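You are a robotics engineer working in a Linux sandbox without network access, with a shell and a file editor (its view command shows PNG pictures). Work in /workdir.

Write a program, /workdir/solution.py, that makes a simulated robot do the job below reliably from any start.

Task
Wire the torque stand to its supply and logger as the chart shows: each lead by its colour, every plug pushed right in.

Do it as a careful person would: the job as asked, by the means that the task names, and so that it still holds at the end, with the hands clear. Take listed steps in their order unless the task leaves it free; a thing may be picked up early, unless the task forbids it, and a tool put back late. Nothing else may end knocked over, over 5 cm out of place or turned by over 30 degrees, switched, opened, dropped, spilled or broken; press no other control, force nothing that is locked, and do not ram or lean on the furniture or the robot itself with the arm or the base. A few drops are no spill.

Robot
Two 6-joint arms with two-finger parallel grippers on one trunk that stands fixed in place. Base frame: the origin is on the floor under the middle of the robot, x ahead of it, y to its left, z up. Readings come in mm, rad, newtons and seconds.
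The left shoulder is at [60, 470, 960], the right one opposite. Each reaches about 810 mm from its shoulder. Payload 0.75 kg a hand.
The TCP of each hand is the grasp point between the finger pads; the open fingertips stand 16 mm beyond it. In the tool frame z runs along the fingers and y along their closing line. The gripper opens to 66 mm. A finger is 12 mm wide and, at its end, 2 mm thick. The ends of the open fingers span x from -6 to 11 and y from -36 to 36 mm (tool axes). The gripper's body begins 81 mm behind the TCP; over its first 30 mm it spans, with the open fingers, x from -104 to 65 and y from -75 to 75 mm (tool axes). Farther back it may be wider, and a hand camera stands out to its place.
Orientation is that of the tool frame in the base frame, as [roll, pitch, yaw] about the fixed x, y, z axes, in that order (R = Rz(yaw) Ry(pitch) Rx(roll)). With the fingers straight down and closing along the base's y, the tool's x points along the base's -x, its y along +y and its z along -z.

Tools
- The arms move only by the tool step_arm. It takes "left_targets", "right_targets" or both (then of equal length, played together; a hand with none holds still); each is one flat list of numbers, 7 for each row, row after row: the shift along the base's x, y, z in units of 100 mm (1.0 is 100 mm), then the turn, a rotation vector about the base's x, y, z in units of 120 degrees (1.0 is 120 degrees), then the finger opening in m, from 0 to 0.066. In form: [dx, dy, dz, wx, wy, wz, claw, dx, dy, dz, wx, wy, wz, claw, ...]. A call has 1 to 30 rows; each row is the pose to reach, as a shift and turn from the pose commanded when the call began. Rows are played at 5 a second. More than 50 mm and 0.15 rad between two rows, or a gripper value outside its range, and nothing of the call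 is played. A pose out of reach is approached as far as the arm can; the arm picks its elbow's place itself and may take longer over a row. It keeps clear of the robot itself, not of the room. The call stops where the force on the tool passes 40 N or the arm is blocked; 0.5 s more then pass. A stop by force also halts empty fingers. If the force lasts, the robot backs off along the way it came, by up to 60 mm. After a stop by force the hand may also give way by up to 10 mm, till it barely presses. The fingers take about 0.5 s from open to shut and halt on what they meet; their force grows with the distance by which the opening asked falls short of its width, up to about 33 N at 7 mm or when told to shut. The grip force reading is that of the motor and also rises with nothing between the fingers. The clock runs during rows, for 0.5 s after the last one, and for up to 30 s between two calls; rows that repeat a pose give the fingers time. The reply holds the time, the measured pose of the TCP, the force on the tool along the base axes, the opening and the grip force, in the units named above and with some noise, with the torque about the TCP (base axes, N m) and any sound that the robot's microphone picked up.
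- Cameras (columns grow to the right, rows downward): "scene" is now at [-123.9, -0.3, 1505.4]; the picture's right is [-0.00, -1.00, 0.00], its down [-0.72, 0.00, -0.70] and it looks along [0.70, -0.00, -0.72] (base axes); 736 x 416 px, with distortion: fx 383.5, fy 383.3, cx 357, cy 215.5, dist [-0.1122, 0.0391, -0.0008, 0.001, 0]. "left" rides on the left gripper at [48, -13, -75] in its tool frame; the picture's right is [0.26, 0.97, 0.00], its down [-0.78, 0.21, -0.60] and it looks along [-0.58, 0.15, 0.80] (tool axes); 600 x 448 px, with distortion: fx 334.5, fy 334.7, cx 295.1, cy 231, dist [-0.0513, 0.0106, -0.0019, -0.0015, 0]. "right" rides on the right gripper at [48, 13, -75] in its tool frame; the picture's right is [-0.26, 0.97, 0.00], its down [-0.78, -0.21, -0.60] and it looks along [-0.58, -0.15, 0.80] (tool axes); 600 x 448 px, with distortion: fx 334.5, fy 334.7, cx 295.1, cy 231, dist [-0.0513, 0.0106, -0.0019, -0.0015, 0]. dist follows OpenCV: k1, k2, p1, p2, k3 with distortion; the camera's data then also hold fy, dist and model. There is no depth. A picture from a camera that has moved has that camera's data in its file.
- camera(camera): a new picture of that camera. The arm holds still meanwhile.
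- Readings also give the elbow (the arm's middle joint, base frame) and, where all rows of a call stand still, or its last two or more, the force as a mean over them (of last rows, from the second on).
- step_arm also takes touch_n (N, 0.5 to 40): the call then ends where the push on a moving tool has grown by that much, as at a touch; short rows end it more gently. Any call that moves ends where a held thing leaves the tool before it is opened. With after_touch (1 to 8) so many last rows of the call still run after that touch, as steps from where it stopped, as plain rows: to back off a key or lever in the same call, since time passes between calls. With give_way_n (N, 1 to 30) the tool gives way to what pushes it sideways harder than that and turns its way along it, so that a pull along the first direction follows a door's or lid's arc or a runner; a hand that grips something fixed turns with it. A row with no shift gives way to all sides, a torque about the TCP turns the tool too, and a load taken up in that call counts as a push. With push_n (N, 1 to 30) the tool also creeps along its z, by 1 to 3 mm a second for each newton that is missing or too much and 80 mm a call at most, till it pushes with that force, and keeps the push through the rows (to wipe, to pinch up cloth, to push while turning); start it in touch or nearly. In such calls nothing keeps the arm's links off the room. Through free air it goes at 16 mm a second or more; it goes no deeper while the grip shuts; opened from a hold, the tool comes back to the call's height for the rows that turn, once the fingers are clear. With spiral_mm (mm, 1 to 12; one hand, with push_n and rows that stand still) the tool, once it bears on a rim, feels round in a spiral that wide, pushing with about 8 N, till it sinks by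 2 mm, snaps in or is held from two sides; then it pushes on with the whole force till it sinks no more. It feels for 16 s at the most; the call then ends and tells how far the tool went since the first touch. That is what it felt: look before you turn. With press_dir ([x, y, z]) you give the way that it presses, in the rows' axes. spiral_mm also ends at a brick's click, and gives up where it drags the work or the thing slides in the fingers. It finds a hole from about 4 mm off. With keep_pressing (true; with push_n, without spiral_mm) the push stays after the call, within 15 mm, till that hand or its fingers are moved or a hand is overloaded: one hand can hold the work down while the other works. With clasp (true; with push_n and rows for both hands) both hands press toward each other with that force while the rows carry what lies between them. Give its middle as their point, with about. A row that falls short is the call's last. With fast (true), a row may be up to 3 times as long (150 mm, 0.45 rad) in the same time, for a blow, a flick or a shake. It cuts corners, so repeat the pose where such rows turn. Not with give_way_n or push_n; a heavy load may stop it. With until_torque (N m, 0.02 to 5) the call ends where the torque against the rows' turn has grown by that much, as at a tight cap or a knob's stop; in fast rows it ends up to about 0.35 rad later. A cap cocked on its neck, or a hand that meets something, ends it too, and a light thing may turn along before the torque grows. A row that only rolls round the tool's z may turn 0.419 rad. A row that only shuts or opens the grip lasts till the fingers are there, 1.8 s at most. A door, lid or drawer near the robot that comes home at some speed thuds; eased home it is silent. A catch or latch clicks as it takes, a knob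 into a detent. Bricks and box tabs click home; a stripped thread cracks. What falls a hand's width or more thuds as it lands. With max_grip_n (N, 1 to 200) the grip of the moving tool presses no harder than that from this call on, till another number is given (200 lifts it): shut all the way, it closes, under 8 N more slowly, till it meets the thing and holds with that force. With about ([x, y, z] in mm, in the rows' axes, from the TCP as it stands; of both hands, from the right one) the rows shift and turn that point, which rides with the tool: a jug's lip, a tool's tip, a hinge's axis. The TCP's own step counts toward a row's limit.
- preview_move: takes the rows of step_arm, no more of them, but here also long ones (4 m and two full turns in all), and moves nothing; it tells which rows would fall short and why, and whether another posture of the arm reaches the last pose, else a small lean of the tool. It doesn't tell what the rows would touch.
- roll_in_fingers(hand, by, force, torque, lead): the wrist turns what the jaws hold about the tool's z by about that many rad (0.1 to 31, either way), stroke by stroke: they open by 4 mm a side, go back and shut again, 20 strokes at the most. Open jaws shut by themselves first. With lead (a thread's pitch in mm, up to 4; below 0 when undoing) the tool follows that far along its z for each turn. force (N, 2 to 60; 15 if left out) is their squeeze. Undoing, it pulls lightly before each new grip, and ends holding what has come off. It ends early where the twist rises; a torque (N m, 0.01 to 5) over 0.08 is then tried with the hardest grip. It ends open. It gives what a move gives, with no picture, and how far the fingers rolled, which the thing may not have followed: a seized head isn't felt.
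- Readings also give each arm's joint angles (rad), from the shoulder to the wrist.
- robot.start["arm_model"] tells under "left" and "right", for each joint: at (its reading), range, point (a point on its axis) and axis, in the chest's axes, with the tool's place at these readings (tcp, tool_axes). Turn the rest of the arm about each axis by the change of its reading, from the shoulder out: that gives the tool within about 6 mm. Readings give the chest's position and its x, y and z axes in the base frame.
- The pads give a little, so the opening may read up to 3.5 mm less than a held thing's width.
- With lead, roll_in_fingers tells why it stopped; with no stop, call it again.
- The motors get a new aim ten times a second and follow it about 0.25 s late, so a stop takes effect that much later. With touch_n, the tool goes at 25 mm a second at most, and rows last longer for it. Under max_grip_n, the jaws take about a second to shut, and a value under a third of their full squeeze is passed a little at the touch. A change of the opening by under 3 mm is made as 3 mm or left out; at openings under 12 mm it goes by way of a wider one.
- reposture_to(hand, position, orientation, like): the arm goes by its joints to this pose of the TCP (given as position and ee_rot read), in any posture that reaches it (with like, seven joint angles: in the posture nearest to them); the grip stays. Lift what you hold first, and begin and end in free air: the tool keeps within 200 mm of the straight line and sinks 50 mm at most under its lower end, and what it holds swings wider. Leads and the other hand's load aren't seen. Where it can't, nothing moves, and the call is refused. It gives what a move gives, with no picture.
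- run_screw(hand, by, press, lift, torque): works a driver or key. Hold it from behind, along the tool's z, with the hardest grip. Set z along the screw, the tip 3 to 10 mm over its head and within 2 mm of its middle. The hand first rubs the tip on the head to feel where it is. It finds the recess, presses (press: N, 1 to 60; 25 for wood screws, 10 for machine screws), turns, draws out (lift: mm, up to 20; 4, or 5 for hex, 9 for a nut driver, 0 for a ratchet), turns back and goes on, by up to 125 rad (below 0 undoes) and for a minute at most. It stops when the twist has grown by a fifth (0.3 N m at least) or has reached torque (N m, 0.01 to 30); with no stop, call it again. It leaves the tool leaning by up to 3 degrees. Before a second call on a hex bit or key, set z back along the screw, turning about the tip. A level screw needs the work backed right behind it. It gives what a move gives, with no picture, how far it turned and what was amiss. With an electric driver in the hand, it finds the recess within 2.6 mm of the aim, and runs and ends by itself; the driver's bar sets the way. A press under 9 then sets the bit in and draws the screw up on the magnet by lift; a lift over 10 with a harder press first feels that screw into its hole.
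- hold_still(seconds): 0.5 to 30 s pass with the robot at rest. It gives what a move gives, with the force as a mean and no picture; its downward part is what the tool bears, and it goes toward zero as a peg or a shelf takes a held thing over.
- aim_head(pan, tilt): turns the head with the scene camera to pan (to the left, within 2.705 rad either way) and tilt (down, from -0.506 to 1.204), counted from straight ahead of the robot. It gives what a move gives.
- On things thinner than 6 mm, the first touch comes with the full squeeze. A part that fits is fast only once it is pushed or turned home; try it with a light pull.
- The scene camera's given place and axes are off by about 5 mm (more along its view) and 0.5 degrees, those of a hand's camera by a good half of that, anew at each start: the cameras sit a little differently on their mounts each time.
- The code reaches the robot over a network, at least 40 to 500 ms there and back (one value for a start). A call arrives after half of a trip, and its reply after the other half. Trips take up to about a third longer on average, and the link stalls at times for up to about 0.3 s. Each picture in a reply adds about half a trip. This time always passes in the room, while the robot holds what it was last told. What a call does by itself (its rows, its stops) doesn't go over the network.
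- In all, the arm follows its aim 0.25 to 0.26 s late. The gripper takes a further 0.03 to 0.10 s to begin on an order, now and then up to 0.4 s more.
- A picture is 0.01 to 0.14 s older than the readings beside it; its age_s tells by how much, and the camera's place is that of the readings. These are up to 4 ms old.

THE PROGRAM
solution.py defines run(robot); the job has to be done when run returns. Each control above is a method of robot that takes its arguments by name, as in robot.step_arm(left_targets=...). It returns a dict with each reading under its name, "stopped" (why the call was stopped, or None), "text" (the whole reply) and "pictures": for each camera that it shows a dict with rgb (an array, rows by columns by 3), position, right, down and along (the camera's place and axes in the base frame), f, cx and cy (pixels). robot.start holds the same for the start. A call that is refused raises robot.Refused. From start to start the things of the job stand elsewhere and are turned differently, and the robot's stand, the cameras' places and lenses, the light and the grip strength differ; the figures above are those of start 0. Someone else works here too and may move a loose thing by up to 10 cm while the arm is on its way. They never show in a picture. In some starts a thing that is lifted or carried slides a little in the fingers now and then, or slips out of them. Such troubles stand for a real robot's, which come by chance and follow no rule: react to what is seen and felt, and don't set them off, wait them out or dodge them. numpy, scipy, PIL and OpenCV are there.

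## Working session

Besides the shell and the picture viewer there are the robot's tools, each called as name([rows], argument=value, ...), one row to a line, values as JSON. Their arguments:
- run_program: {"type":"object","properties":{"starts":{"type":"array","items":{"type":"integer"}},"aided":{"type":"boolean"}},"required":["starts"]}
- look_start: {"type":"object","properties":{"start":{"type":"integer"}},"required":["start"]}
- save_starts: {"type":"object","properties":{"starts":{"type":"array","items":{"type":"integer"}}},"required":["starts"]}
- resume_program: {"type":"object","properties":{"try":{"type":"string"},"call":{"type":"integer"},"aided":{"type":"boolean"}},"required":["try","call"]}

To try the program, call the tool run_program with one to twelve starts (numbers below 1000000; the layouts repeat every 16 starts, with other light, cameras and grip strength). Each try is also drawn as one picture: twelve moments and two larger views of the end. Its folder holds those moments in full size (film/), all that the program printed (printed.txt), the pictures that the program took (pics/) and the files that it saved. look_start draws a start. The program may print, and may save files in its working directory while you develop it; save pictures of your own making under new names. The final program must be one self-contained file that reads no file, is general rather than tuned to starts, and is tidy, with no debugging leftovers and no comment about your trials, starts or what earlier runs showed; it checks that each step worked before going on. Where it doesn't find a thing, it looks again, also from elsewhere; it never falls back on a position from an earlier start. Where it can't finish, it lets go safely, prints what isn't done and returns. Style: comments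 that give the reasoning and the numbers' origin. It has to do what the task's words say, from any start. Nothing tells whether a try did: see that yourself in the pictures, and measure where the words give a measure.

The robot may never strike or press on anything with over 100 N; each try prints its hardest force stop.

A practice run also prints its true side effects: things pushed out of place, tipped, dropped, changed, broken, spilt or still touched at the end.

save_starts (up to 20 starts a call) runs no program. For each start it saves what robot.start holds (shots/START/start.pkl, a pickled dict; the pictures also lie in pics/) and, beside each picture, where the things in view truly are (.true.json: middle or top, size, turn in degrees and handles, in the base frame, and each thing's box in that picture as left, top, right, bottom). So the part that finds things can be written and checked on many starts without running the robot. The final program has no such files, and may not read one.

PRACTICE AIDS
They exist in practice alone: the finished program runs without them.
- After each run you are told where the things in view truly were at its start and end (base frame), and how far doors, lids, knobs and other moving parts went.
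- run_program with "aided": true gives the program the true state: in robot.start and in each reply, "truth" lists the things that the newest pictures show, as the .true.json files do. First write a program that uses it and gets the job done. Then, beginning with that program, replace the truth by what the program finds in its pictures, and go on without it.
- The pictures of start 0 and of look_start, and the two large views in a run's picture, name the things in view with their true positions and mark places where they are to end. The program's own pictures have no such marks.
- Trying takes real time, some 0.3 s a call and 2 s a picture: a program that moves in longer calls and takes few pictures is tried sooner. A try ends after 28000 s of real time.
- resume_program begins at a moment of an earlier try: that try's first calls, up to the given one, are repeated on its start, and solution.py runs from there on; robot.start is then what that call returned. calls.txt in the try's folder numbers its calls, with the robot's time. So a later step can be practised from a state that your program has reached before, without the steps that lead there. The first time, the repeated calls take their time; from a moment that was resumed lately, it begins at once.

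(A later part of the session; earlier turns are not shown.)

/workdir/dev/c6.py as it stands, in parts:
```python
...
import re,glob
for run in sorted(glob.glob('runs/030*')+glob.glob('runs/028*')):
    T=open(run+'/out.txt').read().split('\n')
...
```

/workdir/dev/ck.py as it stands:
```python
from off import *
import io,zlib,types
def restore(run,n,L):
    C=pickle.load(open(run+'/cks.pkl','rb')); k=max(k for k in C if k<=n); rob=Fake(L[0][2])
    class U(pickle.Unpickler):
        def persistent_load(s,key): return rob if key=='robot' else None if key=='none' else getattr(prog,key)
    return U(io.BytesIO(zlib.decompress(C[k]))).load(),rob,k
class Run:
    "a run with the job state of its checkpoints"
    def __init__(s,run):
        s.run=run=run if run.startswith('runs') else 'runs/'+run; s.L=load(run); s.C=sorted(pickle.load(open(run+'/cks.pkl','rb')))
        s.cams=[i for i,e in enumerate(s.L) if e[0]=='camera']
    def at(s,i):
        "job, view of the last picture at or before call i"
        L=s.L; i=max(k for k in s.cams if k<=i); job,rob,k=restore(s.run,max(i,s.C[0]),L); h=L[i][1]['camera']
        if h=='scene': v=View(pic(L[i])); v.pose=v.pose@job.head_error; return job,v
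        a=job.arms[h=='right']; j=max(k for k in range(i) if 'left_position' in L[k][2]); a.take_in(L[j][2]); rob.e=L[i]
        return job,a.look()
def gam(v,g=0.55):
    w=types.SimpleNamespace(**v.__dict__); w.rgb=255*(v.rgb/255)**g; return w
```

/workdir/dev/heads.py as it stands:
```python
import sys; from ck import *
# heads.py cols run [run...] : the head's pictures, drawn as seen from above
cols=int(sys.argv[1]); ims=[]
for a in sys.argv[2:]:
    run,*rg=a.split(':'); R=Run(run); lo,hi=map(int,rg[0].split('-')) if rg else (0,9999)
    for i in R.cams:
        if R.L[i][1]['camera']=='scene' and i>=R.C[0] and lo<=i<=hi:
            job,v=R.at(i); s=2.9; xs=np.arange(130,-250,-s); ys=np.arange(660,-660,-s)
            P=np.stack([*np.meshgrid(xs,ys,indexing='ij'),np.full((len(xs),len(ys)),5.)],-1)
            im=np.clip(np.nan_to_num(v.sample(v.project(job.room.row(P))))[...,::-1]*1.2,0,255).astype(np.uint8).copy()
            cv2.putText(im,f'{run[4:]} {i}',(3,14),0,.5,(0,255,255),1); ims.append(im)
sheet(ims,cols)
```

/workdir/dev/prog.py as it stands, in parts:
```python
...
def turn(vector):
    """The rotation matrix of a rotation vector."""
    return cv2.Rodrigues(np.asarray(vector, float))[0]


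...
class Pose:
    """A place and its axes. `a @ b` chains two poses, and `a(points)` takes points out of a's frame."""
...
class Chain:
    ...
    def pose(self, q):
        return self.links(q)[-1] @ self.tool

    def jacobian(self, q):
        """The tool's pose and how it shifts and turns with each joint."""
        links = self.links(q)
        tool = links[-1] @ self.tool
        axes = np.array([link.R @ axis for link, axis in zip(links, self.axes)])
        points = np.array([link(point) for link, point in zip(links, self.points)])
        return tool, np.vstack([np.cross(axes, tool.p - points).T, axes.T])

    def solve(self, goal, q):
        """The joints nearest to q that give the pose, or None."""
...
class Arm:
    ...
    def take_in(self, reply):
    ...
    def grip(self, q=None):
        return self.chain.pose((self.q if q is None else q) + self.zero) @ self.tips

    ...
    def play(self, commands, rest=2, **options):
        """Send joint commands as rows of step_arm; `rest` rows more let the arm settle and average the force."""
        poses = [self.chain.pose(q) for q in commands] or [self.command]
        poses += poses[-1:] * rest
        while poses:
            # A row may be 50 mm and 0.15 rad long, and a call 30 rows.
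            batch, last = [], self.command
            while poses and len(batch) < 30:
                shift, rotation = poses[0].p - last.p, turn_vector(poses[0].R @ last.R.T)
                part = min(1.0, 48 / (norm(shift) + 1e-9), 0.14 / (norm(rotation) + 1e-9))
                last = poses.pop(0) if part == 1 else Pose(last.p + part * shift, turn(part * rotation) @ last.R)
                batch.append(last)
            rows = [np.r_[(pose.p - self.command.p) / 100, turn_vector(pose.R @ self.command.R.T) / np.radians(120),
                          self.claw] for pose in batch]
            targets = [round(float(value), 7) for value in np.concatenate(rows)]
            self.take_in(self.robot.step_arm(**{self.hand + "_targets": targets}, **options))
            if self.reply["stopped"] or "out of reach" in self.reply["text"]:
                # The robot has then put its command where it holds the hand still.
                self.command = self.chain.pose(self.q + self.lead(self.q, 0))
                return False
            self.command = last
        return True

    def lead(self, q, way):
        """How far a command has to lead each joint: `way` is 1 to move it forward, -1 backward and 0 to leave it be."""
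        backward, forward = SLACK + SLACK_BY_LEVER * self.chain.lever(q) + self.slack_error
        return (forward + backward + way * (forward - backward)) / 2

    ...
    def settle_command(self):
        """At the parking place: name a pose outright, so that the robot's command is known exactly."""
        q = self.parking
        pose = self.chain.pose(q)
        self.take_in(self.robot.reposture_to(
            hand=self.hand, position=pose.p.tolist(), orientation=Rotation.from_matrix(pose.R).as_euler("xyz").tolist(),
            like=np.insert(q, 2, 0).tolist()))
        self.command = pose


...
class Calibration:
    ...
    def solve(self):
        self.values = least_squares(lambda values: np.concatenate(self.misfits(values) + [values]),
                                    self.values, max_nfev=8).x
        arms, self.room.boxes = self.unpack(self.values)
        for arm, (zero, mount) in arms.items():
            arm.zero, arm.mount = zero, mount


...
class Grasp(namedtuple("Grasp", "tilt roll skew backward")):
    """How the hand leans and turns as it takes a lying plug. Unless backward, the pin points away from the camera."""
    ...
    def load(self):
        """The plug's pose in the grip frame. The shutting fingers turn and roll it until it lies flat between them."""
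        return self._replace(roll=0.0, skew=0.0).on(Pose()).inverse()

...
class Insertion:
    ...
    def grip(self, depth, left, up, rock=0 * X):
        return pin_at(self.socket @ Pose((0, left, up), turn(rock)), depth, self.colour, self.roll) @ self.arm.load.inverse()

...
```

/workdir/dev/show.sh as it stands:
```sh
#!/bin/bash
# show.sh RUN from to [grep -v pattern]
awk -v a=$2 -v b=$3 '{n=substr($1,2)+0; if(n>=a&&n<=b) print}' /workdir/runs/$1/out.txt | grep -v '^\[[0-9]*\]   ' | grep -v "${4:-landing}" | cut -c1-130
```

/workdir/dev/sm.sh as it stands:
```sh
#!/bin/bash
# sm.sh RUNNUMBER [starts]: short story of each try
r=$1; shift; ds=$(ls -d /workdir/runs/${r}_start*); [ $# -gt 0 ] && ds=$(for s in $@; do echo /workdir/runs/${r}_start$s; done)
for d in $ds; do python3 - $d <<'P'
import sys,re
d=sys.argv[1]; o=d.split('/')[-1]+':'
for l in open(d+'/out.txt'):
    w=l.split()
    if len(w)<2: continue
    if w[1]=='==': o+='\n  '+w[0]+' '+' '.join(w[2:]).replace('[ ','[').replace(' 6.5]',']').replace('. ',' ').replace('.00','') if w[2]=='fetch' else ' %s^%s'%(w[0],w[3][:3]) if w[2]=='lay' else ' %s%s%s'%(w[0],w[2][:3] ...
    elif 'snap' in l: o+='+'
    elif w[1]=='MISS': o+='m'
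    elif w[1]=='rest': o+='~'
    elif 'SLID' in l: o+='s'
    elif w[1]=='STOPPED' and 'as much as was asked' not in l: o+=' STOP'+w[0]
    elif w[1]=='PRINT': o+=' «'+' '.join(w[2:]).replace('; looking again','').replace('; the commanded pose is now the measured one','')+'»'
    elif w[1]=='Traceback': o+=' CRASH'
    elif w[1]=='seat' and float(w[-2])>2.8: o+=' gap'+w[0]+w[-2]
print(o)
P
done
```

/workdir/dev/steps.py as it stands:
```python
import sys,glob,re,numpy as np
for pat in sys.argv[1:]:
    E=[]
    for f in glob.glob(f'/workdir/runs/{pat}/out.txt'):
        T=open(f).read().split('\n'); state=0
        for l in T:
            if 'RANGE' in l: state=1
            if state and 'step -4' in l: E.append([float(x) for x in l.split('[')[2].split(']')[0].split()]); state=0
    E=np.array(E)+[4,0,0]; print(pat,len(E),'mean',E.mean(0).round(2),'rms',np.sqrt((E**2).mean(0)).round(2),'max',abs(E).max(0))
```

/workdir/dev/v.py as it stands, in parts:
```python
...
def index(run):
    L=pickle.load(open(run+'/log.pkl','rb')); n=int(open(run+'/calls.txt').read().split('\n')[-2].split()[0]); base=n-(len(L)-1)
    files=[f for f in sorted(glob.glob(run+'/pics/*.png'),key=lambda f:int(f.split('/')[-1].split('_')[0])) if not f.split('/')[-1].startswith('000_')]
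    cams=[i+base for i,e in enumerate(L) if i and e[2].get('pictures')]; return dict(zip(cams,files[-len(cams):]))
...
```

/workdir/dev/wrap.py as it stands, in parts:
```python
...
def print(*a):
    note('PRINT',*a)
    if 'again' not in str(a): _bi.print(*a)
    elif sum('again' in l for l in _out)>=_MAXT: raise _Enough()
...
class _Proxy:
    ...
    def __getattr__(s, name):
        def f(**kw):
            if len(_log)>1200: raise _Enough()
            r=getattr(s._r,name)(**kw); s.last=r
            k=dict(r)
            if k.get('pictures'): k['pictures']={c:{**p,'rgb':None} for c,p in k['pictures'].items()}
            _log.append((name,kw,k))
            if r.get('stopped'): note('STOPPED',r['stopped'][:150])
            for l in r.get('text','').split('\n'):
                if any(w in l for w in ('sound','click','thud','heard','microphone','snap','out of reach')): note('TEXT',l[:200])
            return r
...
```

run_program(starts=[57,52,49,51,55,58,60])

```text
start 57: the program ran to its end; ended at 1096 s after 603 calls; force stops 0; side effects: none; picture: runs/031_start57/film.png
truly, at the start (base frame, mm): red lead middle [345.0, 442.0, 743.0]; red plug middle [301.0, 318.0, 746.0], turned -11.0 degrees; red plug middle [338.0, 310.0, 746.0], turned -11.0 degrees; blue lead middle [442.0, 356.0, 743.0]; blue plug middle [416.0, 222.0, 746.0], turned -3.0 degrees; blue plug middle [453.0, 219.0, 746.0], turned -3.0 degrees; black lead middle [331.0, -16.0, 742.0]; black plug middle [350.0, 149.0, 746.0], turned -10.0 degrees; black plug middle [388.0, 143.0, 746.0], turned -10.0 degrees; yellow lead middle [442.0, -222.0, 743.0]; yellow plug middle [394.0, -104.0, 746.0], turned 18.0 degrees; yellow plug middle [430.0, -92.0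, 746.0], turned 18.0 degrees; white lead middle [339.0, -293.0, 743.0]; white plug middle [298.0, -165.0, 746.0], turned 10.0 degrees; white plug middle [335.0, -158.0, 746.0], turned 10.0 degrees
truly, at the end (base frame, mm): red lead middle [344.0, 302.0, 762.0]; red plug middle [459.0, 181.0, 782.0], turned 89.0 degrees; red plug middle [460.0, 420.0, 782.0], turned 90.0 degrees; blue lead middle [338.0, 243.0, 758.0]; blue plug middle [459.0, 127.0, 782.0], turned 89.0 degrees; blue plug middle [459.0, 360.0, 782.0], turned 91.0 degrees; black lead middle [337.0, 103.0, 757.0]; black plug middle [462.0, 300.0, 782.0], turned -90.0 degrees; black plug middle [462.0, -100.0, 782.0], turned -90.0 degrees; yellow lead middle [343.0, -65.0, 759.0]; yellow plug middle [462.0, 19.0, 782.0], turned -90.0 degrees; yellow plug middle [462.0, -160.0, 782.0], turned -90.0 degrees; white lead middle [355.0, -73.0, 764.0]; white plug middle [462.0, 73.0, 782.0], turned -89.0 degrees; white plug middle [462.0, -220.0, 782.0], turned -90.0 degrees
all five leads are wired

start 52: the program ran to its end; ended at 1397 s after 673 calls; force stops 0; side effects: none; picture: runs/031_start52/film.png
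truly, at the start (base frame, mm): red lead middle [331.0, 461.0, 743.0]; red plug middle [319.0, 329.0, 746.0], turned 3.0 degrees; red plug middle [356.0, 331.0, 746.0], turned 3.0 degrees; blue lead middle [429.0, 393.0, 743.0]; blue plug middle [405.0, 258.0, 746.0], turned -2.0 degrees; blue plug middle [443.0, 256.0, 746.0], turned -2.0 degrees; black lead middle [362.0, 72.0, 742.0]; black plug middle [310.0, 231.0, 746.0], turned 12.0 degrees; black plug middle [348.0, 239.0, 746.0], turned 12.0 degrees; yellow lead middle [442.0, -258.0, 743.0]; yellow plug middle [388.0, -148.0, 746.0], turned 31.0 degrees; yellow plug middle [420.0, -128.0, 746.0], turned 31.0 degrees; white lead middle [340.0, -354.0, 743.0]; white plug middle [322.0, -221.0, 746.0], turned 0.0 degrees; white plug middle [360.0, -221.0, 746.0], turned 0.0 degrees
truly, at the end (base frame, mm): red lead middle [344.0, 253.0, 760.0]; red plug middle [459.0, 131.0, 782.0], turned 89.0 degrees; red plug middle [459.0, 370.0, 782.0], turned 90.0 degrees; blue lead middle [356.0, 192.0, 759.0]; blue plug middle [459.0, 310.0, 781.0], turned 91.0 degrees; blue plug middle [459.0, 77.0, 782.0], turned 89.0 degrees; black lead middle [400.0, 52.0, 757.0]; black plug middle [462.0, 250.0, 782.0], turned -89.0 degrees; black plug middle [462.0, -150.0, 782.0], turned -90.0 degrees; yellow lead middle [344.0, -113.0, 761.0]; yellow plug middle [462.0, -31.0, 782.0], turned -90.0 degrees; yellow plug middle [462.0, -210.0, 782.0], turned -90.0 degrees; white lead middle [357.0, -124.0, 759.0]; white plug middle [462.0, 23.0, 782.0], turned -90.0 degrees; white plug middle [462.0, -270.0, 782.0], turned -90.0 degrees
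all five leads are wired

start 49: the program ran to its end; ended at 1264 s after 657 calls; force stops 1, the hardest at 40 N; side effects: none; picture: runs/031_start49/film.png
truly, at the start (base frame, mm): red lead middle [401.0, 355.0, 744.0]; red plug middle [323.0, 248.0, 747.0], turned -30.0 degrees; red plug middle [361.0, 228.0, 747.0], turned -30.0 degrees; blue lead middle [391.0, 300.0, 743.0]; blue plug middle [414.0, 163.0, 746.0], turned 18.0 degrees; blue plug middle [451.0, 178.0, 746.0], turned 13.0 degrees; black lead middle [365.0, -84.0, 742.0]; black plug middle [315.0, 67.0, 746.0], turned 27.0 degrees; black plug middle [349.0, 84.0, 746.0], turned 27.0 degrees; yellow lead middle [425.0, -278.0, 744.0]; yellow plug middle [408.0, -150.0, 746.0], turned 2.0 degrees; yellow plug middle [446.0, -150.0, 746.0], turned -1.0 degrees; white lead middle [400.0, -384.0, 744.0]; white plug middle [320.0, -278.0, 746.0], turned 32.0 degrees; white plug middle [353.0, -258.0, 746.0], turned 28.0 degrees
truly, at the end (base frame, mm): red lead middle [343.0, 199.0, 761.0]; red plug middle [459.0, 81.0, 782.0], turned 89.0 degrees; red plug middle [460.0, 320.0, 782.0], turned 90.0 degrees; blue lead middle [338.0, 143.0, 758.0]; blue plug middle [459.0, 27.0, 782.0], turned 89.0 degrees; blue plug middle [459.0, 260.0, 781.0], turned 90.0 degrees; black lead middle [338.0, 2.0, 758.0]; black plug middle [462.0, 200.0, 782.0], turned 132.0 degrees; black plug middle [462.0, -200.0, 782.0], turned -90.0 degrees; yellow lead middle [344.0, -168.0, 757.0]; yellow plug middle [462.0, -81.0, 782.0], turned -90.0 degrees; yellow plug middle [462.0, -260.0, 782.0], turned -90.0 degrees; white lead middle [355.0, -173.0, 763.0]; white plug middle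 [462.0, -27.0, 782.0], turned -90.0 degrees; white plug middle [462.0, -320.0, 782.0], turned -91.0 degrees
all five leads are wired

start 51: the program ran to its end; ended at 1364 s after 673 calls; force stops 0; side effects: none; picture: runs/031_start51/film.png
truly, at the start (base frame, mm): red lead middle [294.0, 325.0, 743.0]; red plug middle [299.0, 193.0, 746.0], turned 10.0 degrees; red plug middle [336.0, 199.0, 746.0], turned 10.0 degrees; blue lead middle [399.0, 145.0, 743.0]; blue plug middle [383.0, 8.0, 746.0], turned 1.0 degrees; blue plug middle [421.0, 9.0, 746.0], turned 1.0 degrees; black lead middle [368.0, -94.0, 742.0]; black plug middle [295.0, 57.0, 746.0], turned 19.0 degrees; black plug middle [330.0, 69.0, 746.0], turned 19.0 degrees; yellow lead middle [451.0, -307.0, 743.0]; yellow plug middle [407.0, -194.0, 747.0], turned 30.0 degrees; yellow plug middle [448.0, -176.0, 746.0], turned 28.0 degrees; white lead middle [252.0, -433.0, 730.0]; white plug middle [301.0, -309.0, 747.0], turned -33.0 degrees; white plug middle [333.0, -330.0, 746.0], turned -34.0 degrees
truly, at the end (base frame, mm): red lead middle [344.0, 154.0, 762.0]; red plug middle [459.0, 31.0, 782.0], turned 89.0 degrees; red plug middle [459.0, 270.0, 782.0], turned 90.0 degrees; blue lead middle [338.0, 93.0, 759.0]; blue plug middle [459.0, -23.0, 781.0], turned 89.0 degrees; blue plug middle [459.0, 210.0, 782.0], turned 91.0 degrees; black lead middle [336.0, -52.0, 760.0]; black plug middle [462.0, 150.0, 782.0], turned -103.0 degrees; black plug middle [462.0, -250.0, 782.0], turned -90.0 degrees; yellow lead middle [353.0, -220.0, 772.0]; yellow plug middle [462.0, -131.0, 782.0], turned -90.0 degrees; yellow plug middle [462.0, -310.0, 782.0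], turned -90.0 degrees; white lead middle [355.0, -223.0, 789.0]; white plug middle [462.0, -77.0, 782.0], turned -90.0 degrees; white plug middle [462.0, -370.0, 782.0], turned -90.0 degrees
all five leads are wired

start 55: the program ran to its end; ended at 1142 s after 633 calls; force stops 0; side effects: none; picture: runs/031_start55/film.png
truly, at the start (base frame, mm): red lead middle [255.0, 450.0, 743.0]; red plug middle [272.0, 319.0, 746.0], turned 16.0 degrees; red plug middle [309.0, 329.0, 746.0], turned 16.0 degrees; blue lead middle [384.0, 332.0, 743.0]; blue plug middle [342.0, 202.0, 746.0], turned -10.0 degrees; blue plug middle [379.0, 195.0, 746.0], turned -10.0 degrees; black lead middle [286.0, 12.0, 742.0]; black plug middle [264.0, 173.0, 746.0], turned 11.0 degrees; black plug middle [302.0, 181.0, 746.0], turned 11.0 degrees; yellow lead middle [394.0, -141.0, 743.0]; yellow plug middle [342.0, -33.0, 746.0], turned 35.0 degrees; yellow plug middle [373.0, -11.0, 746.0], turned 35.0 degrees; white lead middle [316.0, -330.0, 743.0]; white plug middle [276.0, -202.0, 746.0], turned 9.0 degrees; white plug middle [314.0, -196.0, 746.0], turned 9.0 degrees
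truly, at the end (base frame, mm): red lead middle [294.0, 255.0, 762.0]; red plug middle [409.0, 131.0, 782.0], turned 90.0 degrees; red plug middle [409.0, 370.0, 782.0], turned 90.0 degrees; blue lead middle [288.0, 195.0, 758.0]; blue plug middle [409.0, 77.0, 782.0], turned 89.0 degrees; blue plug middle [409.0, 310.0, 782.0], turned 90.0 degrees; black lead middle [288.0, 53.0, 756.0]; black plug middle [412.0, 250.0, 782.0], turned -89.0 degrees; black plug middle [412.0, -150.0, 782.0], turned -90.0 degrees; yellow lead middle [295.0, -110.0, 759.0]; yellow plug middle [412.0, -31.0, 782.0], turned -90.0 degrees; yellow plug middle [412.0, -210.0, 782.0], turned -90.0 degrees; white lead middle [305.0, -123.0, 764.0]; white plug middle [412.0, 23.0, 782.0], turned -90.0 degrees; white plug middle [412.0, -270.0, 782.0], turned -90.0 degrees
all five leads are wired

start 58: the program ran to its end; ended at 1173 s after 588 calls; force stops 0; side effects: none; picture: runs/031_start58/film.png
truly, at the start (base frame, mm): red lead middle [371.0, 368.0, 743.0]; red plug middle [313.0, 248.0, 746.0], turned -17.0 degrees; red plug middle [350.0, 237.0, 746.0], turned -17.0 degrees; blue lead middle [432.0, 192.0, 743.0]; blue plug middle [407.0, 57.0, 746.0], turned -2.0 degrees; blue plug middle [445.0, 55.0, 746.0], turned -2.0 degrees; black lead middle [247.0, -91.0, 717.0]; black plug middle [327.0, 47.0, 747.0], turned -35.0 degrees; black plug middle [356.0, 24.0, 746.0], turned -40.0 degrees; yellow lead middle [340.0, -174.0, 743.0]; yellow plug middle [381.0, -51.0, 746.0], turned -27.0 degrees; yellow plug middle [415.0, -68.0, 746.0], turned -27.0 degrees; white lead middle [337.0, -412.0, 743.0]; white plug middle [315.0, -280.0, 746.0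], turned 1.0 degrees; white plug middle [353.0, -279.0, 746.0], turned 1.0 degrees
truly, at the end (base frame, mm): red lead middle [344.0, 201.0, 761.0]; red plug middle [460.0, 81.0, 782.0], turned 90.0 degrees; red plug middle [459.0, 320.0, 782.0], turned 90.0 degrees; blue lead middle [338.0, 143.0, 757.0]; blue plug middle [459.0, 27.0, 781.0], turned 89.0 degrees; blue plug middle [459.0, 260.0, 781.0], turned 90.0 degrees; black lead middle [337.0, 1.0, 757.0]; black plug middle [462.0, 200.0, 782.0], turned -90.0 degrees; black plug middle [462.0, -200.0, 782.0], turned -90.0 degrees; yellow lead middle [343.0, -171.0, 760.0]; yellow plug middle [462.0, -81.0, 782.0], turned -90.0 degrees; yellow plug middle [462.0, -260.0, 782.0], turned -90.0 degrees; white lead middle [355.0, -174.0, 764.0]; white plug middle [462.0, -27.0, 782.0], turned -89.0 degrees; white plug middle [462.0, -320.0, 782.0], turned -90.0 degrees
all five leads are wired

start 60: the program ran to its end; ended at 1151 s after 640 calls; force stops 0; side effects: none; picture: runs/031_start60/film.png
truly, at the start (base frame, mm): red lead middle [270.0, 388.0, 741.0]; red plug middle [315.0, 263.0, 746.0], turned 28.0 degrees; red plug middle [348.0, 281.0, 746.0], turned 28.0 degrees; blue lead middle [441.0, 324.0, 743.0]; blue plug middle [400.0, 194.0, 746.0], turned -14.0 degrees; blue plug middle [437.0, 185.0, 746.0], turned -14.0 degrees; black lead middle [380.0, -153.0, 743.0]; black plug middle [402.0, 13.0, 746.0], turned -14.0 degrees; black plug middle [439.0, 3.0, 746.0], turned -13.0 degrees; yellow lead middle [425.0, -221.0, 743.0]; yellow plug middle [386.0, -97.0, 746.0], turned 9.0 degrees; yellow plug middle [431.0, -91.0, 746.0], turned 3.0 degrees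; white lead middle [344.0, -347.0, 743.0]; white plug middle [327.0, -214.0, 746.0], turned -1.0 degrees; white plug middle [363.0, -215.0, 747.0], turned -1.0 degrees
truly, at the end (base frame, mm): red lead middle [344.0, 201.0, 758.0]; red plug middle [459.0, 81.0, 782.0], turned 89.0 degrees; red plug middle [459.0, 320.0, 781.0], turned 90.0 degrees; blue lead middle [338.0, 140.0, 757.0]; blue plug middle [459.0, 27.0, 782.0], turned 89.0 degrees; blue plug middle [459.0, 260.0, 781.0], turned 90.0 degrees; black lead middle [338.0, 0.0, 755.0]; black plug middle [462.0, 200.0, 782.0], turned -90.0 degrees; black plug middle [462.0, -200.0, 782.0], turned -90.0 degrees; yellow lead middle [343.0, -172.0, 759.0]; yellow plug middle [462.0, -81.0, 782.0], turned -90.0 degrees; yellow plug middle [462.0, -260.0, 782.0], turned -90.0 degrees; white lead middle [356.0, -174.0, 764.0]; white plug middle [462.0, -27.0, 782.0], turned -89.0 degrees; white plug middle [462.0, -320.0, 782.0], turned -90.0 degrees
all five leads are wired
```

```bash
cd /workdir; cp -r src bak/src9; dev/sm.sh 031; python3 dev/steps.py '031*'; grep -h "real" runs/031*/out.txt; ls runs/031_start49/film
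```

```text
031_start49: [63]^red [78]^whi [93]^blu [108]^yel [123]blaR+ [164]blaL+ [204]bluL+ [245]bluL+ [287]yelR+ [328]yelR+ [368]redL+ «no hold on the red cord» «no hold on the red cord» [415]redL «no red plug where one was seen» «no hold on the red cord» [423]redL «no red plug where one was seen»
  [429] fetch red left [-19 346 2.] 78.67 [-104 345.4 2 ] [445]redL+ [486]whiR+
  [529] fetch white right [-35 -332 2.] 52.81 [-108.91 -290.02 2 ] «the fingers missed the white cord or caught more than it» STOP[537]
  [542] fetch white right [-53 -308 2.] 84.41 [-126.91 -266.02 2 ] «the fingers missed the white cord or caught more than it»
  [555] fetch white right [-27 -324 2.] 62.61 [-100.91 -282.02 2 ] «the right hand can't get at the white cord»
  [561] fetch white right [-67 -282 2.] 112.09 [-110.02 -208.69 2 ] «the right hand can't get at the white cord» [569]whiR «no white plug where one was seen»
  [575] fetch white right [-87 -262 2.] 148.43 [-130.02 -188.69 2 ] [592]whiR+ «all five leads are wired»
031_start51: [62]^red [77]^whi [91]^whi [106]^blu [122]^yel «the fingers missed the yellow cord or caught more than it» [135]^yel «something is in the way beside the yellow cord» [146]^yel [162]blaR+ [204]blaL+ [245]bluL+ [290]bluL+ [332]yelR+ [373]yelR+ [416]redLs+ [461]redL~ [486]redLmm+ [544]whiR+ [588]whiRs~ [611]whiR+ «all five leads are wired»
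031_start52: [66]^red [81]^whi [96]^blu «something is in the way beside the blue cord» [107]^blu [122]^yel [137]blaL+ [178]blaL~ [199]blaL~ [223]blaR STOP[232] «the right arm was stopped: stopped in row 5 (right hand): the held thing left the tool» [239]blaR+ [282]bluL+ [329]bluL+ [371]yelR+ [412]yelR+ [453]redLm+ [505]redL «no red plug where one was seen» «no hold on the red cord»
  [513] fetch red left [-21 344 2.] 11.31 [-94.66 301.58 2 ] [529]redL+ [570]whiR+ [611]whiR+ «all five leads are wired»
031_start55: [66]^red [81]^whi [96]^blu [111]^yel [126]blaL+ [169]blaL~ [189]blaR gap[227]4.27+ [246]bluL+ [286]bluL+ [327]yelR+ [369]yelR+ [411]redL+ [454]redL~ [477]redL+ [516]whiR+
  [556] fetch white right [-31 -330 2.] 56.61 [-104.59 -287.47 2 ] [572]whiR+ «all five leads are wired»
031_start57: [66]^red [81]^whi [96]^blu [111]^yel [126]blaL+ [167]blaL~ [187]blaR+ [227]bluL+ [270]bluL+ [311]yelR+ [352]yelR+ [394]redL+ [435]redL «no red plug where one was seen»
  [441] fetch red left [-25 336 2.] 89.66 [-98.37 293.08 2 ] [457]redL+ [499]whiR+ [540]whiR+ «all five leads are wired»
031_start58: [63]^red [78]^whi [93]^blu [108]^yel [123]blaL+ [165]blaR+ [205]bluL+ [247]bluL+ [287]yelR+ [328]yelR+ [368]redL+ [409]redLs~ [435]redL+ [477]whiR+ [520]whiR+ «all five leads are wired»
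031_start60: [65]^red [79]^red [94]^whi [109]^blu [124]^yel [139]blaR+ [181]blaL+ [224]bluL+ [268]bluL+ [309]yelR+ [350]yelR+ [391]redL+ [432]redL «the fingers missed the red plug or caught a cord with it» [451]redL «the fingers missed the red plug or caught a cord with it» [468]redLs~ [492]redL+ [533]whiR+ [574]whiR+ «all five leads are wired»
031* 70 mean [-0.12 -0.08 -0.11] rms [0.65 0.82 0.63] max [1.77 3.21 1.79]
[657] real 1937.89 cpu 114.15
[673] real 1996.27 cpu 99.53
[673] real 2021.66 cpu 104.65
[633] real 1775.84 cpu 95.07
[603] real 1679.12 cpu 87.99
[588] real 1698.34 cpu 86.52
[640] real 1702.07 cpu 92.63
00_0s.png
01_59s.png
02_156s.png
03_236s.png
04_341s.png
05_592s.png
06_660s.png
07_797s.png
08_870s.png
09_1003s.png
10_1163s.png
11_1264s.png
```

View /workdir/runs/031_start49/film.png

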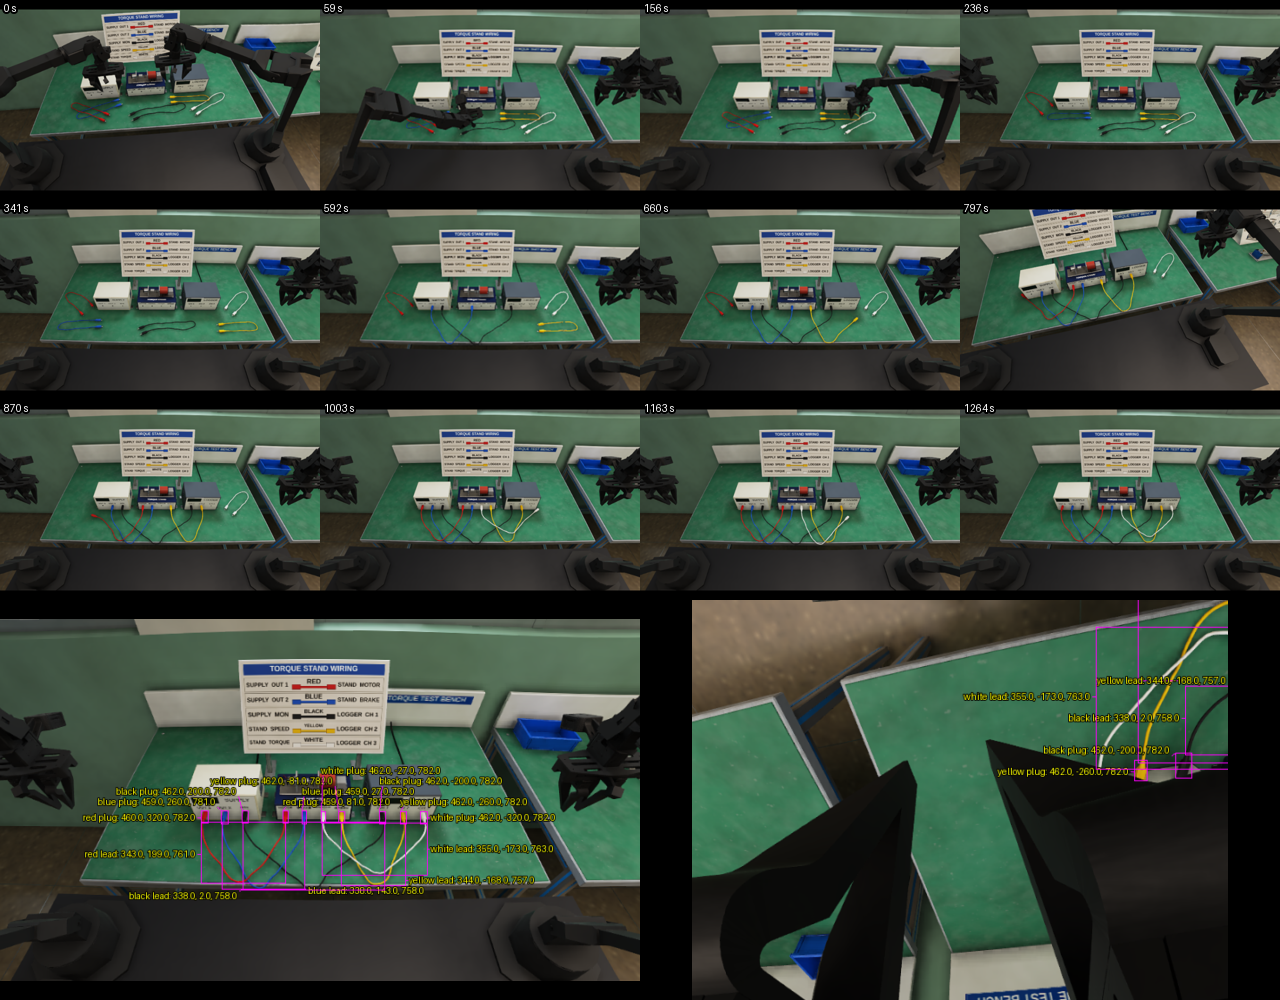

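```bash
cd /workdir; cat > dev/c7.py <<'E'
from ck import *
import re,glob
# raw tracking data of all learning moves, for trying learning rules offline
D=[]
for run in sorted(glob.glob('runs/031*')+glob.glob('runs/030*')+glob.glob('runs/028*')):
    T=open(run+'/out.txt').read().split('\n')
    if len(T)<50: continue
    R=Run(run); job,v=R.at(100); L=R.L
    steps={int(l[1:l.index(']')]):float(l.split()[2]) for l in T if '] step ' in l}
    for arm in job.arms:
        h=arm.hand; arm.slack_error*=0; cmd=None; S=[]
        for i,(n,kw,r) in enumerate(L):
            if n=='reposture_to' and kw['hand']==h: cmd=arm.chain.pose(arm.parking); arm.take_in(r); S.append(None)
            if not kw or h+'_targets' not in kw or cmd is None: continue
            t=np.array(kw[h+'_targets']).reshape(-1,7)[-1]; cmd=Pose(cmd.p+t[:3]*100,turn(t[3:6]*np.radians(120))@cmd.R); q0=arm.q; arm.take_in(r)
            if r['stopped'] or 'out of reach' in r['text']: cmd=arm.chain.pose(arm.q+arm.lead(arm.q,0)); S.append(None)
            k=steps.get(i) or (-18 if steps.get(i+2)==-13 and L[i+1][0]=='camera' else None)
            if k and k<0:
                way=np.clip((arm.q-q0)/0.0007,-1,1); qc=arm.chain.solve(cmd,arm.q); e=arm.q+arm.lead(arm.q,way)-qc
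                tool,J=arm.chain.jacobian(arm.q+arm.zero); tip=arm.grip()(Grasp(.38,0,0,False).load(12*X))
                Jt=J[:3]+np.cross(J[3:].T,tip-tool.p).T
                S.append(dict(run=run,i=i,k=k,e=e,way=way,J=Jt,dq=arm.q-q0))
        D.append(S)
pickle.dump(D,open('tmp/track.pkl','wb'))
E
PYTHONPATH=$PYTHONPATH:dev python3 dev/c7.py; cat > dev/c8.py <<'E'
import pickle,numpy as np
np.set_printoptions(precision=2,suppress=True,linewidth=200)
D=pickle.load(open('tmp/track.pkl','rb')); M=[]; N=[]
for S in D:
    for j,s in enumerate(S):
        if s and s['k']==-18 and all(S[j:j+7]) and [t['k'] for t in S[j:j+7]]==[-18,-13,-8.5,-4,-13,-8.5,-4]: M.append([t['J']@t['e'] for t in S[j:j+7]]); N.append((s['run'],s['i']))
M=np.array(M); print(M.shape)
for a in (1,2):
    E=M[:,:,a]; print('mean',E.mean(0),'std',E.std(0)); print(np.corrcoef(E.T))
    w=np.linalg.lstsq(E[:,:6],E[:,6],rcond=None)[0]; print('w',w,'rest',(E[:,6]-E[:,:6]@w).std())
    for g in (.15,.2,.3,.4):
        d=0*E[:,0]
        for k in range(6): d+=g*(E[:,k]-d)
        print(g,np.sqrt(((E[:,6]-d)**2).mean()))
for i in np.argsort(-np.abs(M[:,6,1]-M[:,:6,1].mean(1)))[:6]: print(N[i],M[i,:,1],M[i,:,2])
E
python3 dev/c8.py
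```

```text
(173, 7, 3)
mean [-0.05 -0.08  0.01 -0.05 -0.04 -0.04 -0.03] std [0.93 0.89 0.8  0.85 0.88 1.01 0.9 ]
[[1.   0.62 0.51 0.5  0.38 0.39 0.27]
 [0.62 1.   0.53 0.44 0.34 0.39 0.31]
 [0.51 0.53 1.   0.56 0.21 0.31 0.22]
 [0.5  0.44 0.56 1.   0.38 0.36 0.28]
 [0.38 0.34 0.21 0.38 1.   0.46 0.42]
 [0.39 0.39 0.31 0.36 0.46 1.   0.59]
 [0.27 0.31 0.22 0.28 0.42 0.59 1.  ]]
w [-0.05  0.07  0.01  0.02  0.18  0.44] rest 0.7076207641501208
0.15 0.7639110463557752
0.2 0.7513533864749007
0.3 0.7390381020919573
0.4 0.7346661089041369
mean [-0.7  -0.72 -0.61 -0.63 -0.63 -0.67 -0.63] std [0.88 1.26 0.81 1.31 1.67 1.69 0.82]
[[1.   0.62 0.68 0.4  0.24 0.29 0.5 ]
 [0.62 1.   0.6  0.37 0.17 0.18 0.44]
 [0.68 0.6  1.   0.37 0.27 0.28 0.52]
 [0.4  0.37 0.37 1.   0.14 0.09 0.21]
 [0.24 0.17 0.27 0.14 1.   0.21 0.23]
 [0.29 0.18 0.28 0.09 0.21 1.   0.48]
 [0.5  0.44 0.52 0.21 0.23 0.48 1.  ]]
w [ 0.2   0.09  0.29 -0.    0.03  0.17] rest 0.6261887780995172
0.15 0.6995628143865887
0.2 0.701453983825544
0.3 0.7647185816828459
0.4 0.8538624306614309
('runs/031_start51', 430) [ 1.15  1.18  0.37  0.14 -1.75 -2.26 -4.3 ] [-0.25 -0.71 -1.27 -0.82 -0.14  0.12 -0.7 ]
('runs/031_start52', 300) [-0.01  0.25  0.76 -0.21 -0.11 -0.22 -2.41] [ 0.11  0.48  0.1   0.12 -0.11 -0.17  0.25]
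('runs/031_start60', 547) [ 0.15 -0.59 -0.23 -1.07 -2.34 -2.63 -3.59] [-0.41 -1.14 -1.31 -2.23 -1.36 -1.48 -1.58]
('runs/031_start60', 323) [-0.54 -1.47 -0.2   3.79  0.62 -1.06 -1.76] [-0.36 -0.26 -1.24 13.46  0.02 -2.1  -1.67]
('runs/030_start48', 530) [-1.06 -0.66 -0.53 -0.69 -1.04  0.23  1.17] [-2.6  -1.44 -2.08 -1.2  -4.45 -0.79 -1.01]
('runs/030_start56', 277) [ 2.19  1.66  1.81  0.01  0.01  0.34 -0.72] [ 0.01 -0.69 -0.6  -0.17 -1.42 -1.44 -0.04]
```

```bash
cd /workdir; dev/show.sh 031_start51 498 540 'landing'; dev/show.sh 031_start52 466 495 'landing'
```

```text
[498] load [ 0.04  0.15 -0.02] [-0.74  0.2   0.52] 0.61  12.60
[500] load [-0.12 -0.17 -0.21] [-0.77  0.18 -0.36] 0.66  12.60
[500] marks [ 0.08 -0.25] [ 0.01 -0.18] [ 0.07 -0.23]
[501] step -13 [-13.84  -5.44  -0.11] [-3.29  2.92  0.75]
[502] step -8.50 [-9.41 -6.38 -0.29] [-4.14  2.5   0.93]
[503] step -4 [-4.27 -6.14 -0.84] [-3.92  2.67  1.02]
[504] step 1.20 [ 0.39 -5.54 -0.73] [-5.03  2.14  1.67]
[505] press 7 [ 0.38 -5.58 -0.88] [-11.99   2.37   1.49] 12.60
[505] RANGE 0.18
[508] step -13 [-12.45  -0.23  -1.31] [ 3.88 -2.77 -2.84]
[509] step -8.50 [-7.29 -0.66 -0.63] [-3.42  2.07  1.06]
[510] step -4 [-4.17 -0.1  -1.09] [-4.25  2.19  1.3 ]
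[511] step 1.20 [ 0.89  0.32 -0.61] [-5.33  2.8   1.44]
[512] press 7 [ 1.29  0.33 -0.6 ] [-8.96  1.89 -0.02] 12.60
[513] press 11 [ 1.29  0.34 -0.73] [-10.63  -0.51  -2.17] 12.60
[514] press 14 [ 1.59  0.13 -0.9 ] [-15.23  -1.53  -1.04] 12.60
[514] MISS [0. 0.] [ 0.33 -0.6 ]
[517] step -13 [-13.07   0.38   3.  ] [-3.37  1.79  0.33]
[518] step -8.50 [-8.74 -0.47  2.68] [-3.83  2.26  1.04]
[519] step -4 [-4.62  0.58  1.26] [-4.    1.99  1.29]
[520] step 1.20 [0.23 0.85 1.66] [-4.54  2.25  1.31]
[521] press 7 [0.32 0.84 1.41] [-9.6  -0.37  0.7 ] 12.60
[521] MISS [0. 1.] [0.84 1.41]
[524] step -13 [-13.11   1.82  -0.11] [-3.42  1.91  1.1 ]
[525] step -8.50 [-9.31  0.4  -0.82] [-3.49  2.1   1.23]
[526] step -4 [-3.35 -0.48 -0.26] [-4.14  2.36  0.72]
[527] step 1.20 [ 1.09 -0.57 -0.13] [-5.67  2.08  1.18]
[528] press 7 [ 1.5  -0.48  0.02] [-7.64  0.61  0.41] 12.60
[529] press 11 [ 1.89 -0.62 -0.48] [-13.33   0.6    0.59] 12.60
[530] press 14 [ 3.5  -0.87 -1.09] [-13.32  -0.58  -1.17] 12.60
[531] press 17 [ 3.89 -0.91 -1.44] [-16.6    0.57  -2.19] 12.60
[532] press 20 [ 4.9  -0.77 -1.34] [-18.21  -2.41  -2.43] 12.60
[533] press 23 [ 5.6  -0.73 -1.6 ] [-24.04   1.99  -0.65] 12.60
[534] press 26 [ 7.93 -1.05 -1.15] [-22.48   0.34  -3.65] 12.60
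[535] TEXT heard: snap
[535] press 29 [10.38 -0.97 -2.72] [-27.64  -0.15  -4.12] 12.60 [-0.1   4.24 -0.26]
[536] press 26 [15.3  -0.98 -1.53] [-23.68  -3.44   9.89] 12.60
[540] seat SUPPLY OUT 1 1.18 0.92
[466] load [-0.22  0.21 -0.09] [-0.35 -0.4   0.33] 0.85  11.90
[468] load [-0.21  0.08 -0.11] [-0.47 -0.33  0.03] 0.82  11.90
[468] marks [ 0.07 -0.18] [ 0.   -0.23] [ 0.11 -0.23] [ 0.01 -0.18]
[469] step -13 [-12.9   -5.59  -0.48] [-4.58  5.05  0.96]
[470] step -8.50 [-8.52 -5.47 -0.08] [-4.52  5.15  0.82]
[471] step -4 [-4.03 -6.3  -0.98] [-4.31  4.83  0.73]
[472] step 1.20 [-0.02 -5.77 -0.49] [-4.48  5.38  0.7 ]
[473] press 7 [ 0.76 -5.28 -0.29] [-7.55  0.68  0.04] 11.90
[474] press 7 [ 0.76 -5.28 -0.29] [-8.79  1.44  0.1 ] 11.90
[474] RANGE 0.56
[477] step -13 [-13.45   0.45  -0.39] [ 4.47 -5.72 -2.76]
[478] step -8.50 [-8.83 -0.57  0.63] [-3.97  4.73  1.09]
[479] step -4 [-4.58 -0.27  1.02] [-4.5   5.32  1.14]
[480] step 1.20 [ 0.16 -0.83  0.93] [-5.08  5.03  1.06]
[481] press 7 [ 0.26 -0.83  0.93] [-9.4   1.24  1.59] 11.90
[481] MISS [0. 0.] [-0.83  0.93]
[484] step -13 [-13.06  -0.65   0.64] [ 3.71 -5.11 -2.49]
[485] step -8.50 [-8.5   0.97  0.18] [-3.59  3.84  1.58]
[486] step -4 [-4.43 -0.05 -0.66] [-4.57  4.98  1.  ]
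[487] step 1.20 [ 0.39 -0.01 -0.6 ] [-4.94  5.15  1.13]
[488] press 7 [ 1.05  0.6  -0.31] [-10.03   3.48  -0.36] 11.90
[489] press 7 [ 1.15  0.6  -0.31] [-10.94   4.4    0.27] 11.90
[490] press 11 [ 1.41  0.53 -1.24] [-13.59   3.01  -0.17] 11.90
[491] press 14 [ 2.36  0.97 -1.8 ] [-15.21   2.47  -0.58] 11.90
[492] press 17 [ 4.75  0.84 -2.49] [-16.25   1.34  -3.15] 11.90
[493] press 20 [ 5.68  0.82 -2.46] [-20.27   2.    -1.79] 11.90
[494] press 23 [ 5.85  0.75 -2.55] [-25.53   2.17  -0.91] 11.90
[495] press 26 [ 5.95  0.8  -2.55] [-27.54   0.77   0.95] 11.90
```

```bash
cd /workdir; PYTHONPATH=$PYTHONPATH:dev python3 dev/heads.py 2 031_start49:368-411 031_start49:486-592 031_start60:391-492 031_start57:394-457; cp tmp/a.png tmp/b.png; python3 dev/v.py 031_start49 0.6 4 60,40,480,380 417 425 531 544 557 563 571 577 031_start60 434 440 453 031_start57 437; grep -h "== red left SUPPLY\|== white right LOGGER\|== blue left SUPPLY\|== yellow right LOGGER" runs/03[01]*/out.txt | awk '{print $3,$7,$8,$9,$10,$11,$12}' | sort | cut -c1-60 | paste - - -
```

```text
blue 2 [-193. 288. 6.5] -12.00 	blue 2 [-37. 334. 6.5] 48.00 	blue 2 [-45. 324. 6.5] 42.00 
blue 2 [-47. 334. 6.5] 48.00 	blue 2 [-49. 330. 6.5] 42.00 	blue 2 [-51. 330. 6.5] 48.00 
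blue 2 [-61. 336. 6.5] 42.00 	blue 2 [-63. 322. 6.5] 48.00 	blue 2 [-63. 324. 6.5] 42.00 
blue 2 [-63. 328. 6.5] 48.00 	blue 2 [-69. 322. 6.5] 48.00 	blue 2 [-71. 294. 6.5] 60.00 
blue 2 [-79. 314. 6.5] 48.00 	red 1 [ -3. 398. 6.5] 48.00	red 1 [ -4.74 394.82 6.5 ]
red 1 [ 11. 390. 6.5] 42.00	red 1 [ 19. 388. 6.5] 42.00	red 1 [ 19. 392. 6.5] 42.00
red 1 [ 23. 392. 6.5] 42.00	red 1 [ 23. 394. 6.5] 42.00	red 1 [ 31. 398. 6.5] 42.00
red 1 [ 31. 398. 6.5] 48.00	red 1 [ 31. 398. 6.5] 48.00	red 1 [ 7. 384. 6.5] 42.00
red 1 [-101. 356. 6.5] 78.00 	red 1 [-35. 338. 6.5] 54.00 	red 1 [-39. 338. 6.5] 60.00 
red 1 [-43. 96. 6.5] -24.00 	red 1 [-45. 94. 6.5] -30.00 	red 1 [-45. 94. 6.5] -30.00 
red 1 [-49. 380. 6.5] 66.00 	red 1 [-55. 98. 6.5] 168.00 	red 1 [-57. 388. 6.5] 84.00 
red 1 [-63. 100. 6.5] 162.00 	red 1 [-67. 350. 6.5] 54.00 	red 1 [-95. 354. 6.5] 60.00 
red 1 [-95. 358. 6.5] 54.00 	red 1 [-97. 352. 6.5] 60.00 	red 1 [-97. 352. 6.5] 60.00 
red 1 [-97. 356. 6.5] 54.00 	red 1 [-99. 356. 6.5] 54.00 	red 1 [-99. 356. 6.5] 72.00 
white 3 [ -17. -364. 6.5] -54.00	white 3 [ -21. -362. 6.5] -54.00	white 3 [ -23. -360. 6.5] -54.00
white 3 [ -35. -358. 6.5] -54.00	white 3 [ -51.26 -273.88 6.5 ]	white 3 [ -55. -302. 6.5] -48.00
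white 3 [ -57.84 -273.56 6.5 ]	white 3 [ -59. -272. 6.5] -42.00	white 3 [ -61. -298. 6.5] -36.00
white 3 [ -65. -292. 6.5] -48.00	white 3 [ -71. -304. 6.5] -42.00	white 3 [ -79. -306. 6.5] -42.00
white 3 [ -83.69 -257.32 6.5 ]	white 3 [ -84.33 -258.13 6.5 ]	white 3 [ -85. -258. 6.5] -36.00
white 3 [ -93. -338. 6.5] -66.00	white 3 [ 3. -380. 6.5] -48.00	white 3 [ 3. -380. 6.5] -54.00
white 3 [ 3. -380. 6.5] -54.00	white 3 [-101. -350. 6.5] -72.00 	white 3 [-103. -354. 6.5] -60.00 
white 3 [-107. -348. 6.5] -66.00 	white 3 [-125. -180. 6.5] -48.00 	white 3 [-67. -40. 6.5] -156.00 
yellow 2 [ -47. -338. 6.5] -42.00	yellow 2 [ -61. -338. 6.5] -42.00	yellow 2 [ -63. -344. 6.5] -48.00
yellow 2 [ -71. -340. 6.5] -48.00	yellow 2 [ -71. -350. 6.5] -48.00	yellow 2 [ -73. -308. 6.5] -54.00
yellow 2 [ -75. -330. 6.5] -54.00	yellow 2 [ -75. -342. 6.5] -48.00	yellow 2 [ -79. -342. 6.5] -48.00
yellow 2 [ -85. -326. 6.5] -42.00	yellow 2 [ -89. -344. 6.5] -48.00	yellow 2 [ -95. -340. 6.5] -54.00
yellow 2 [-143. -326. 6.5] -54.00 		
```

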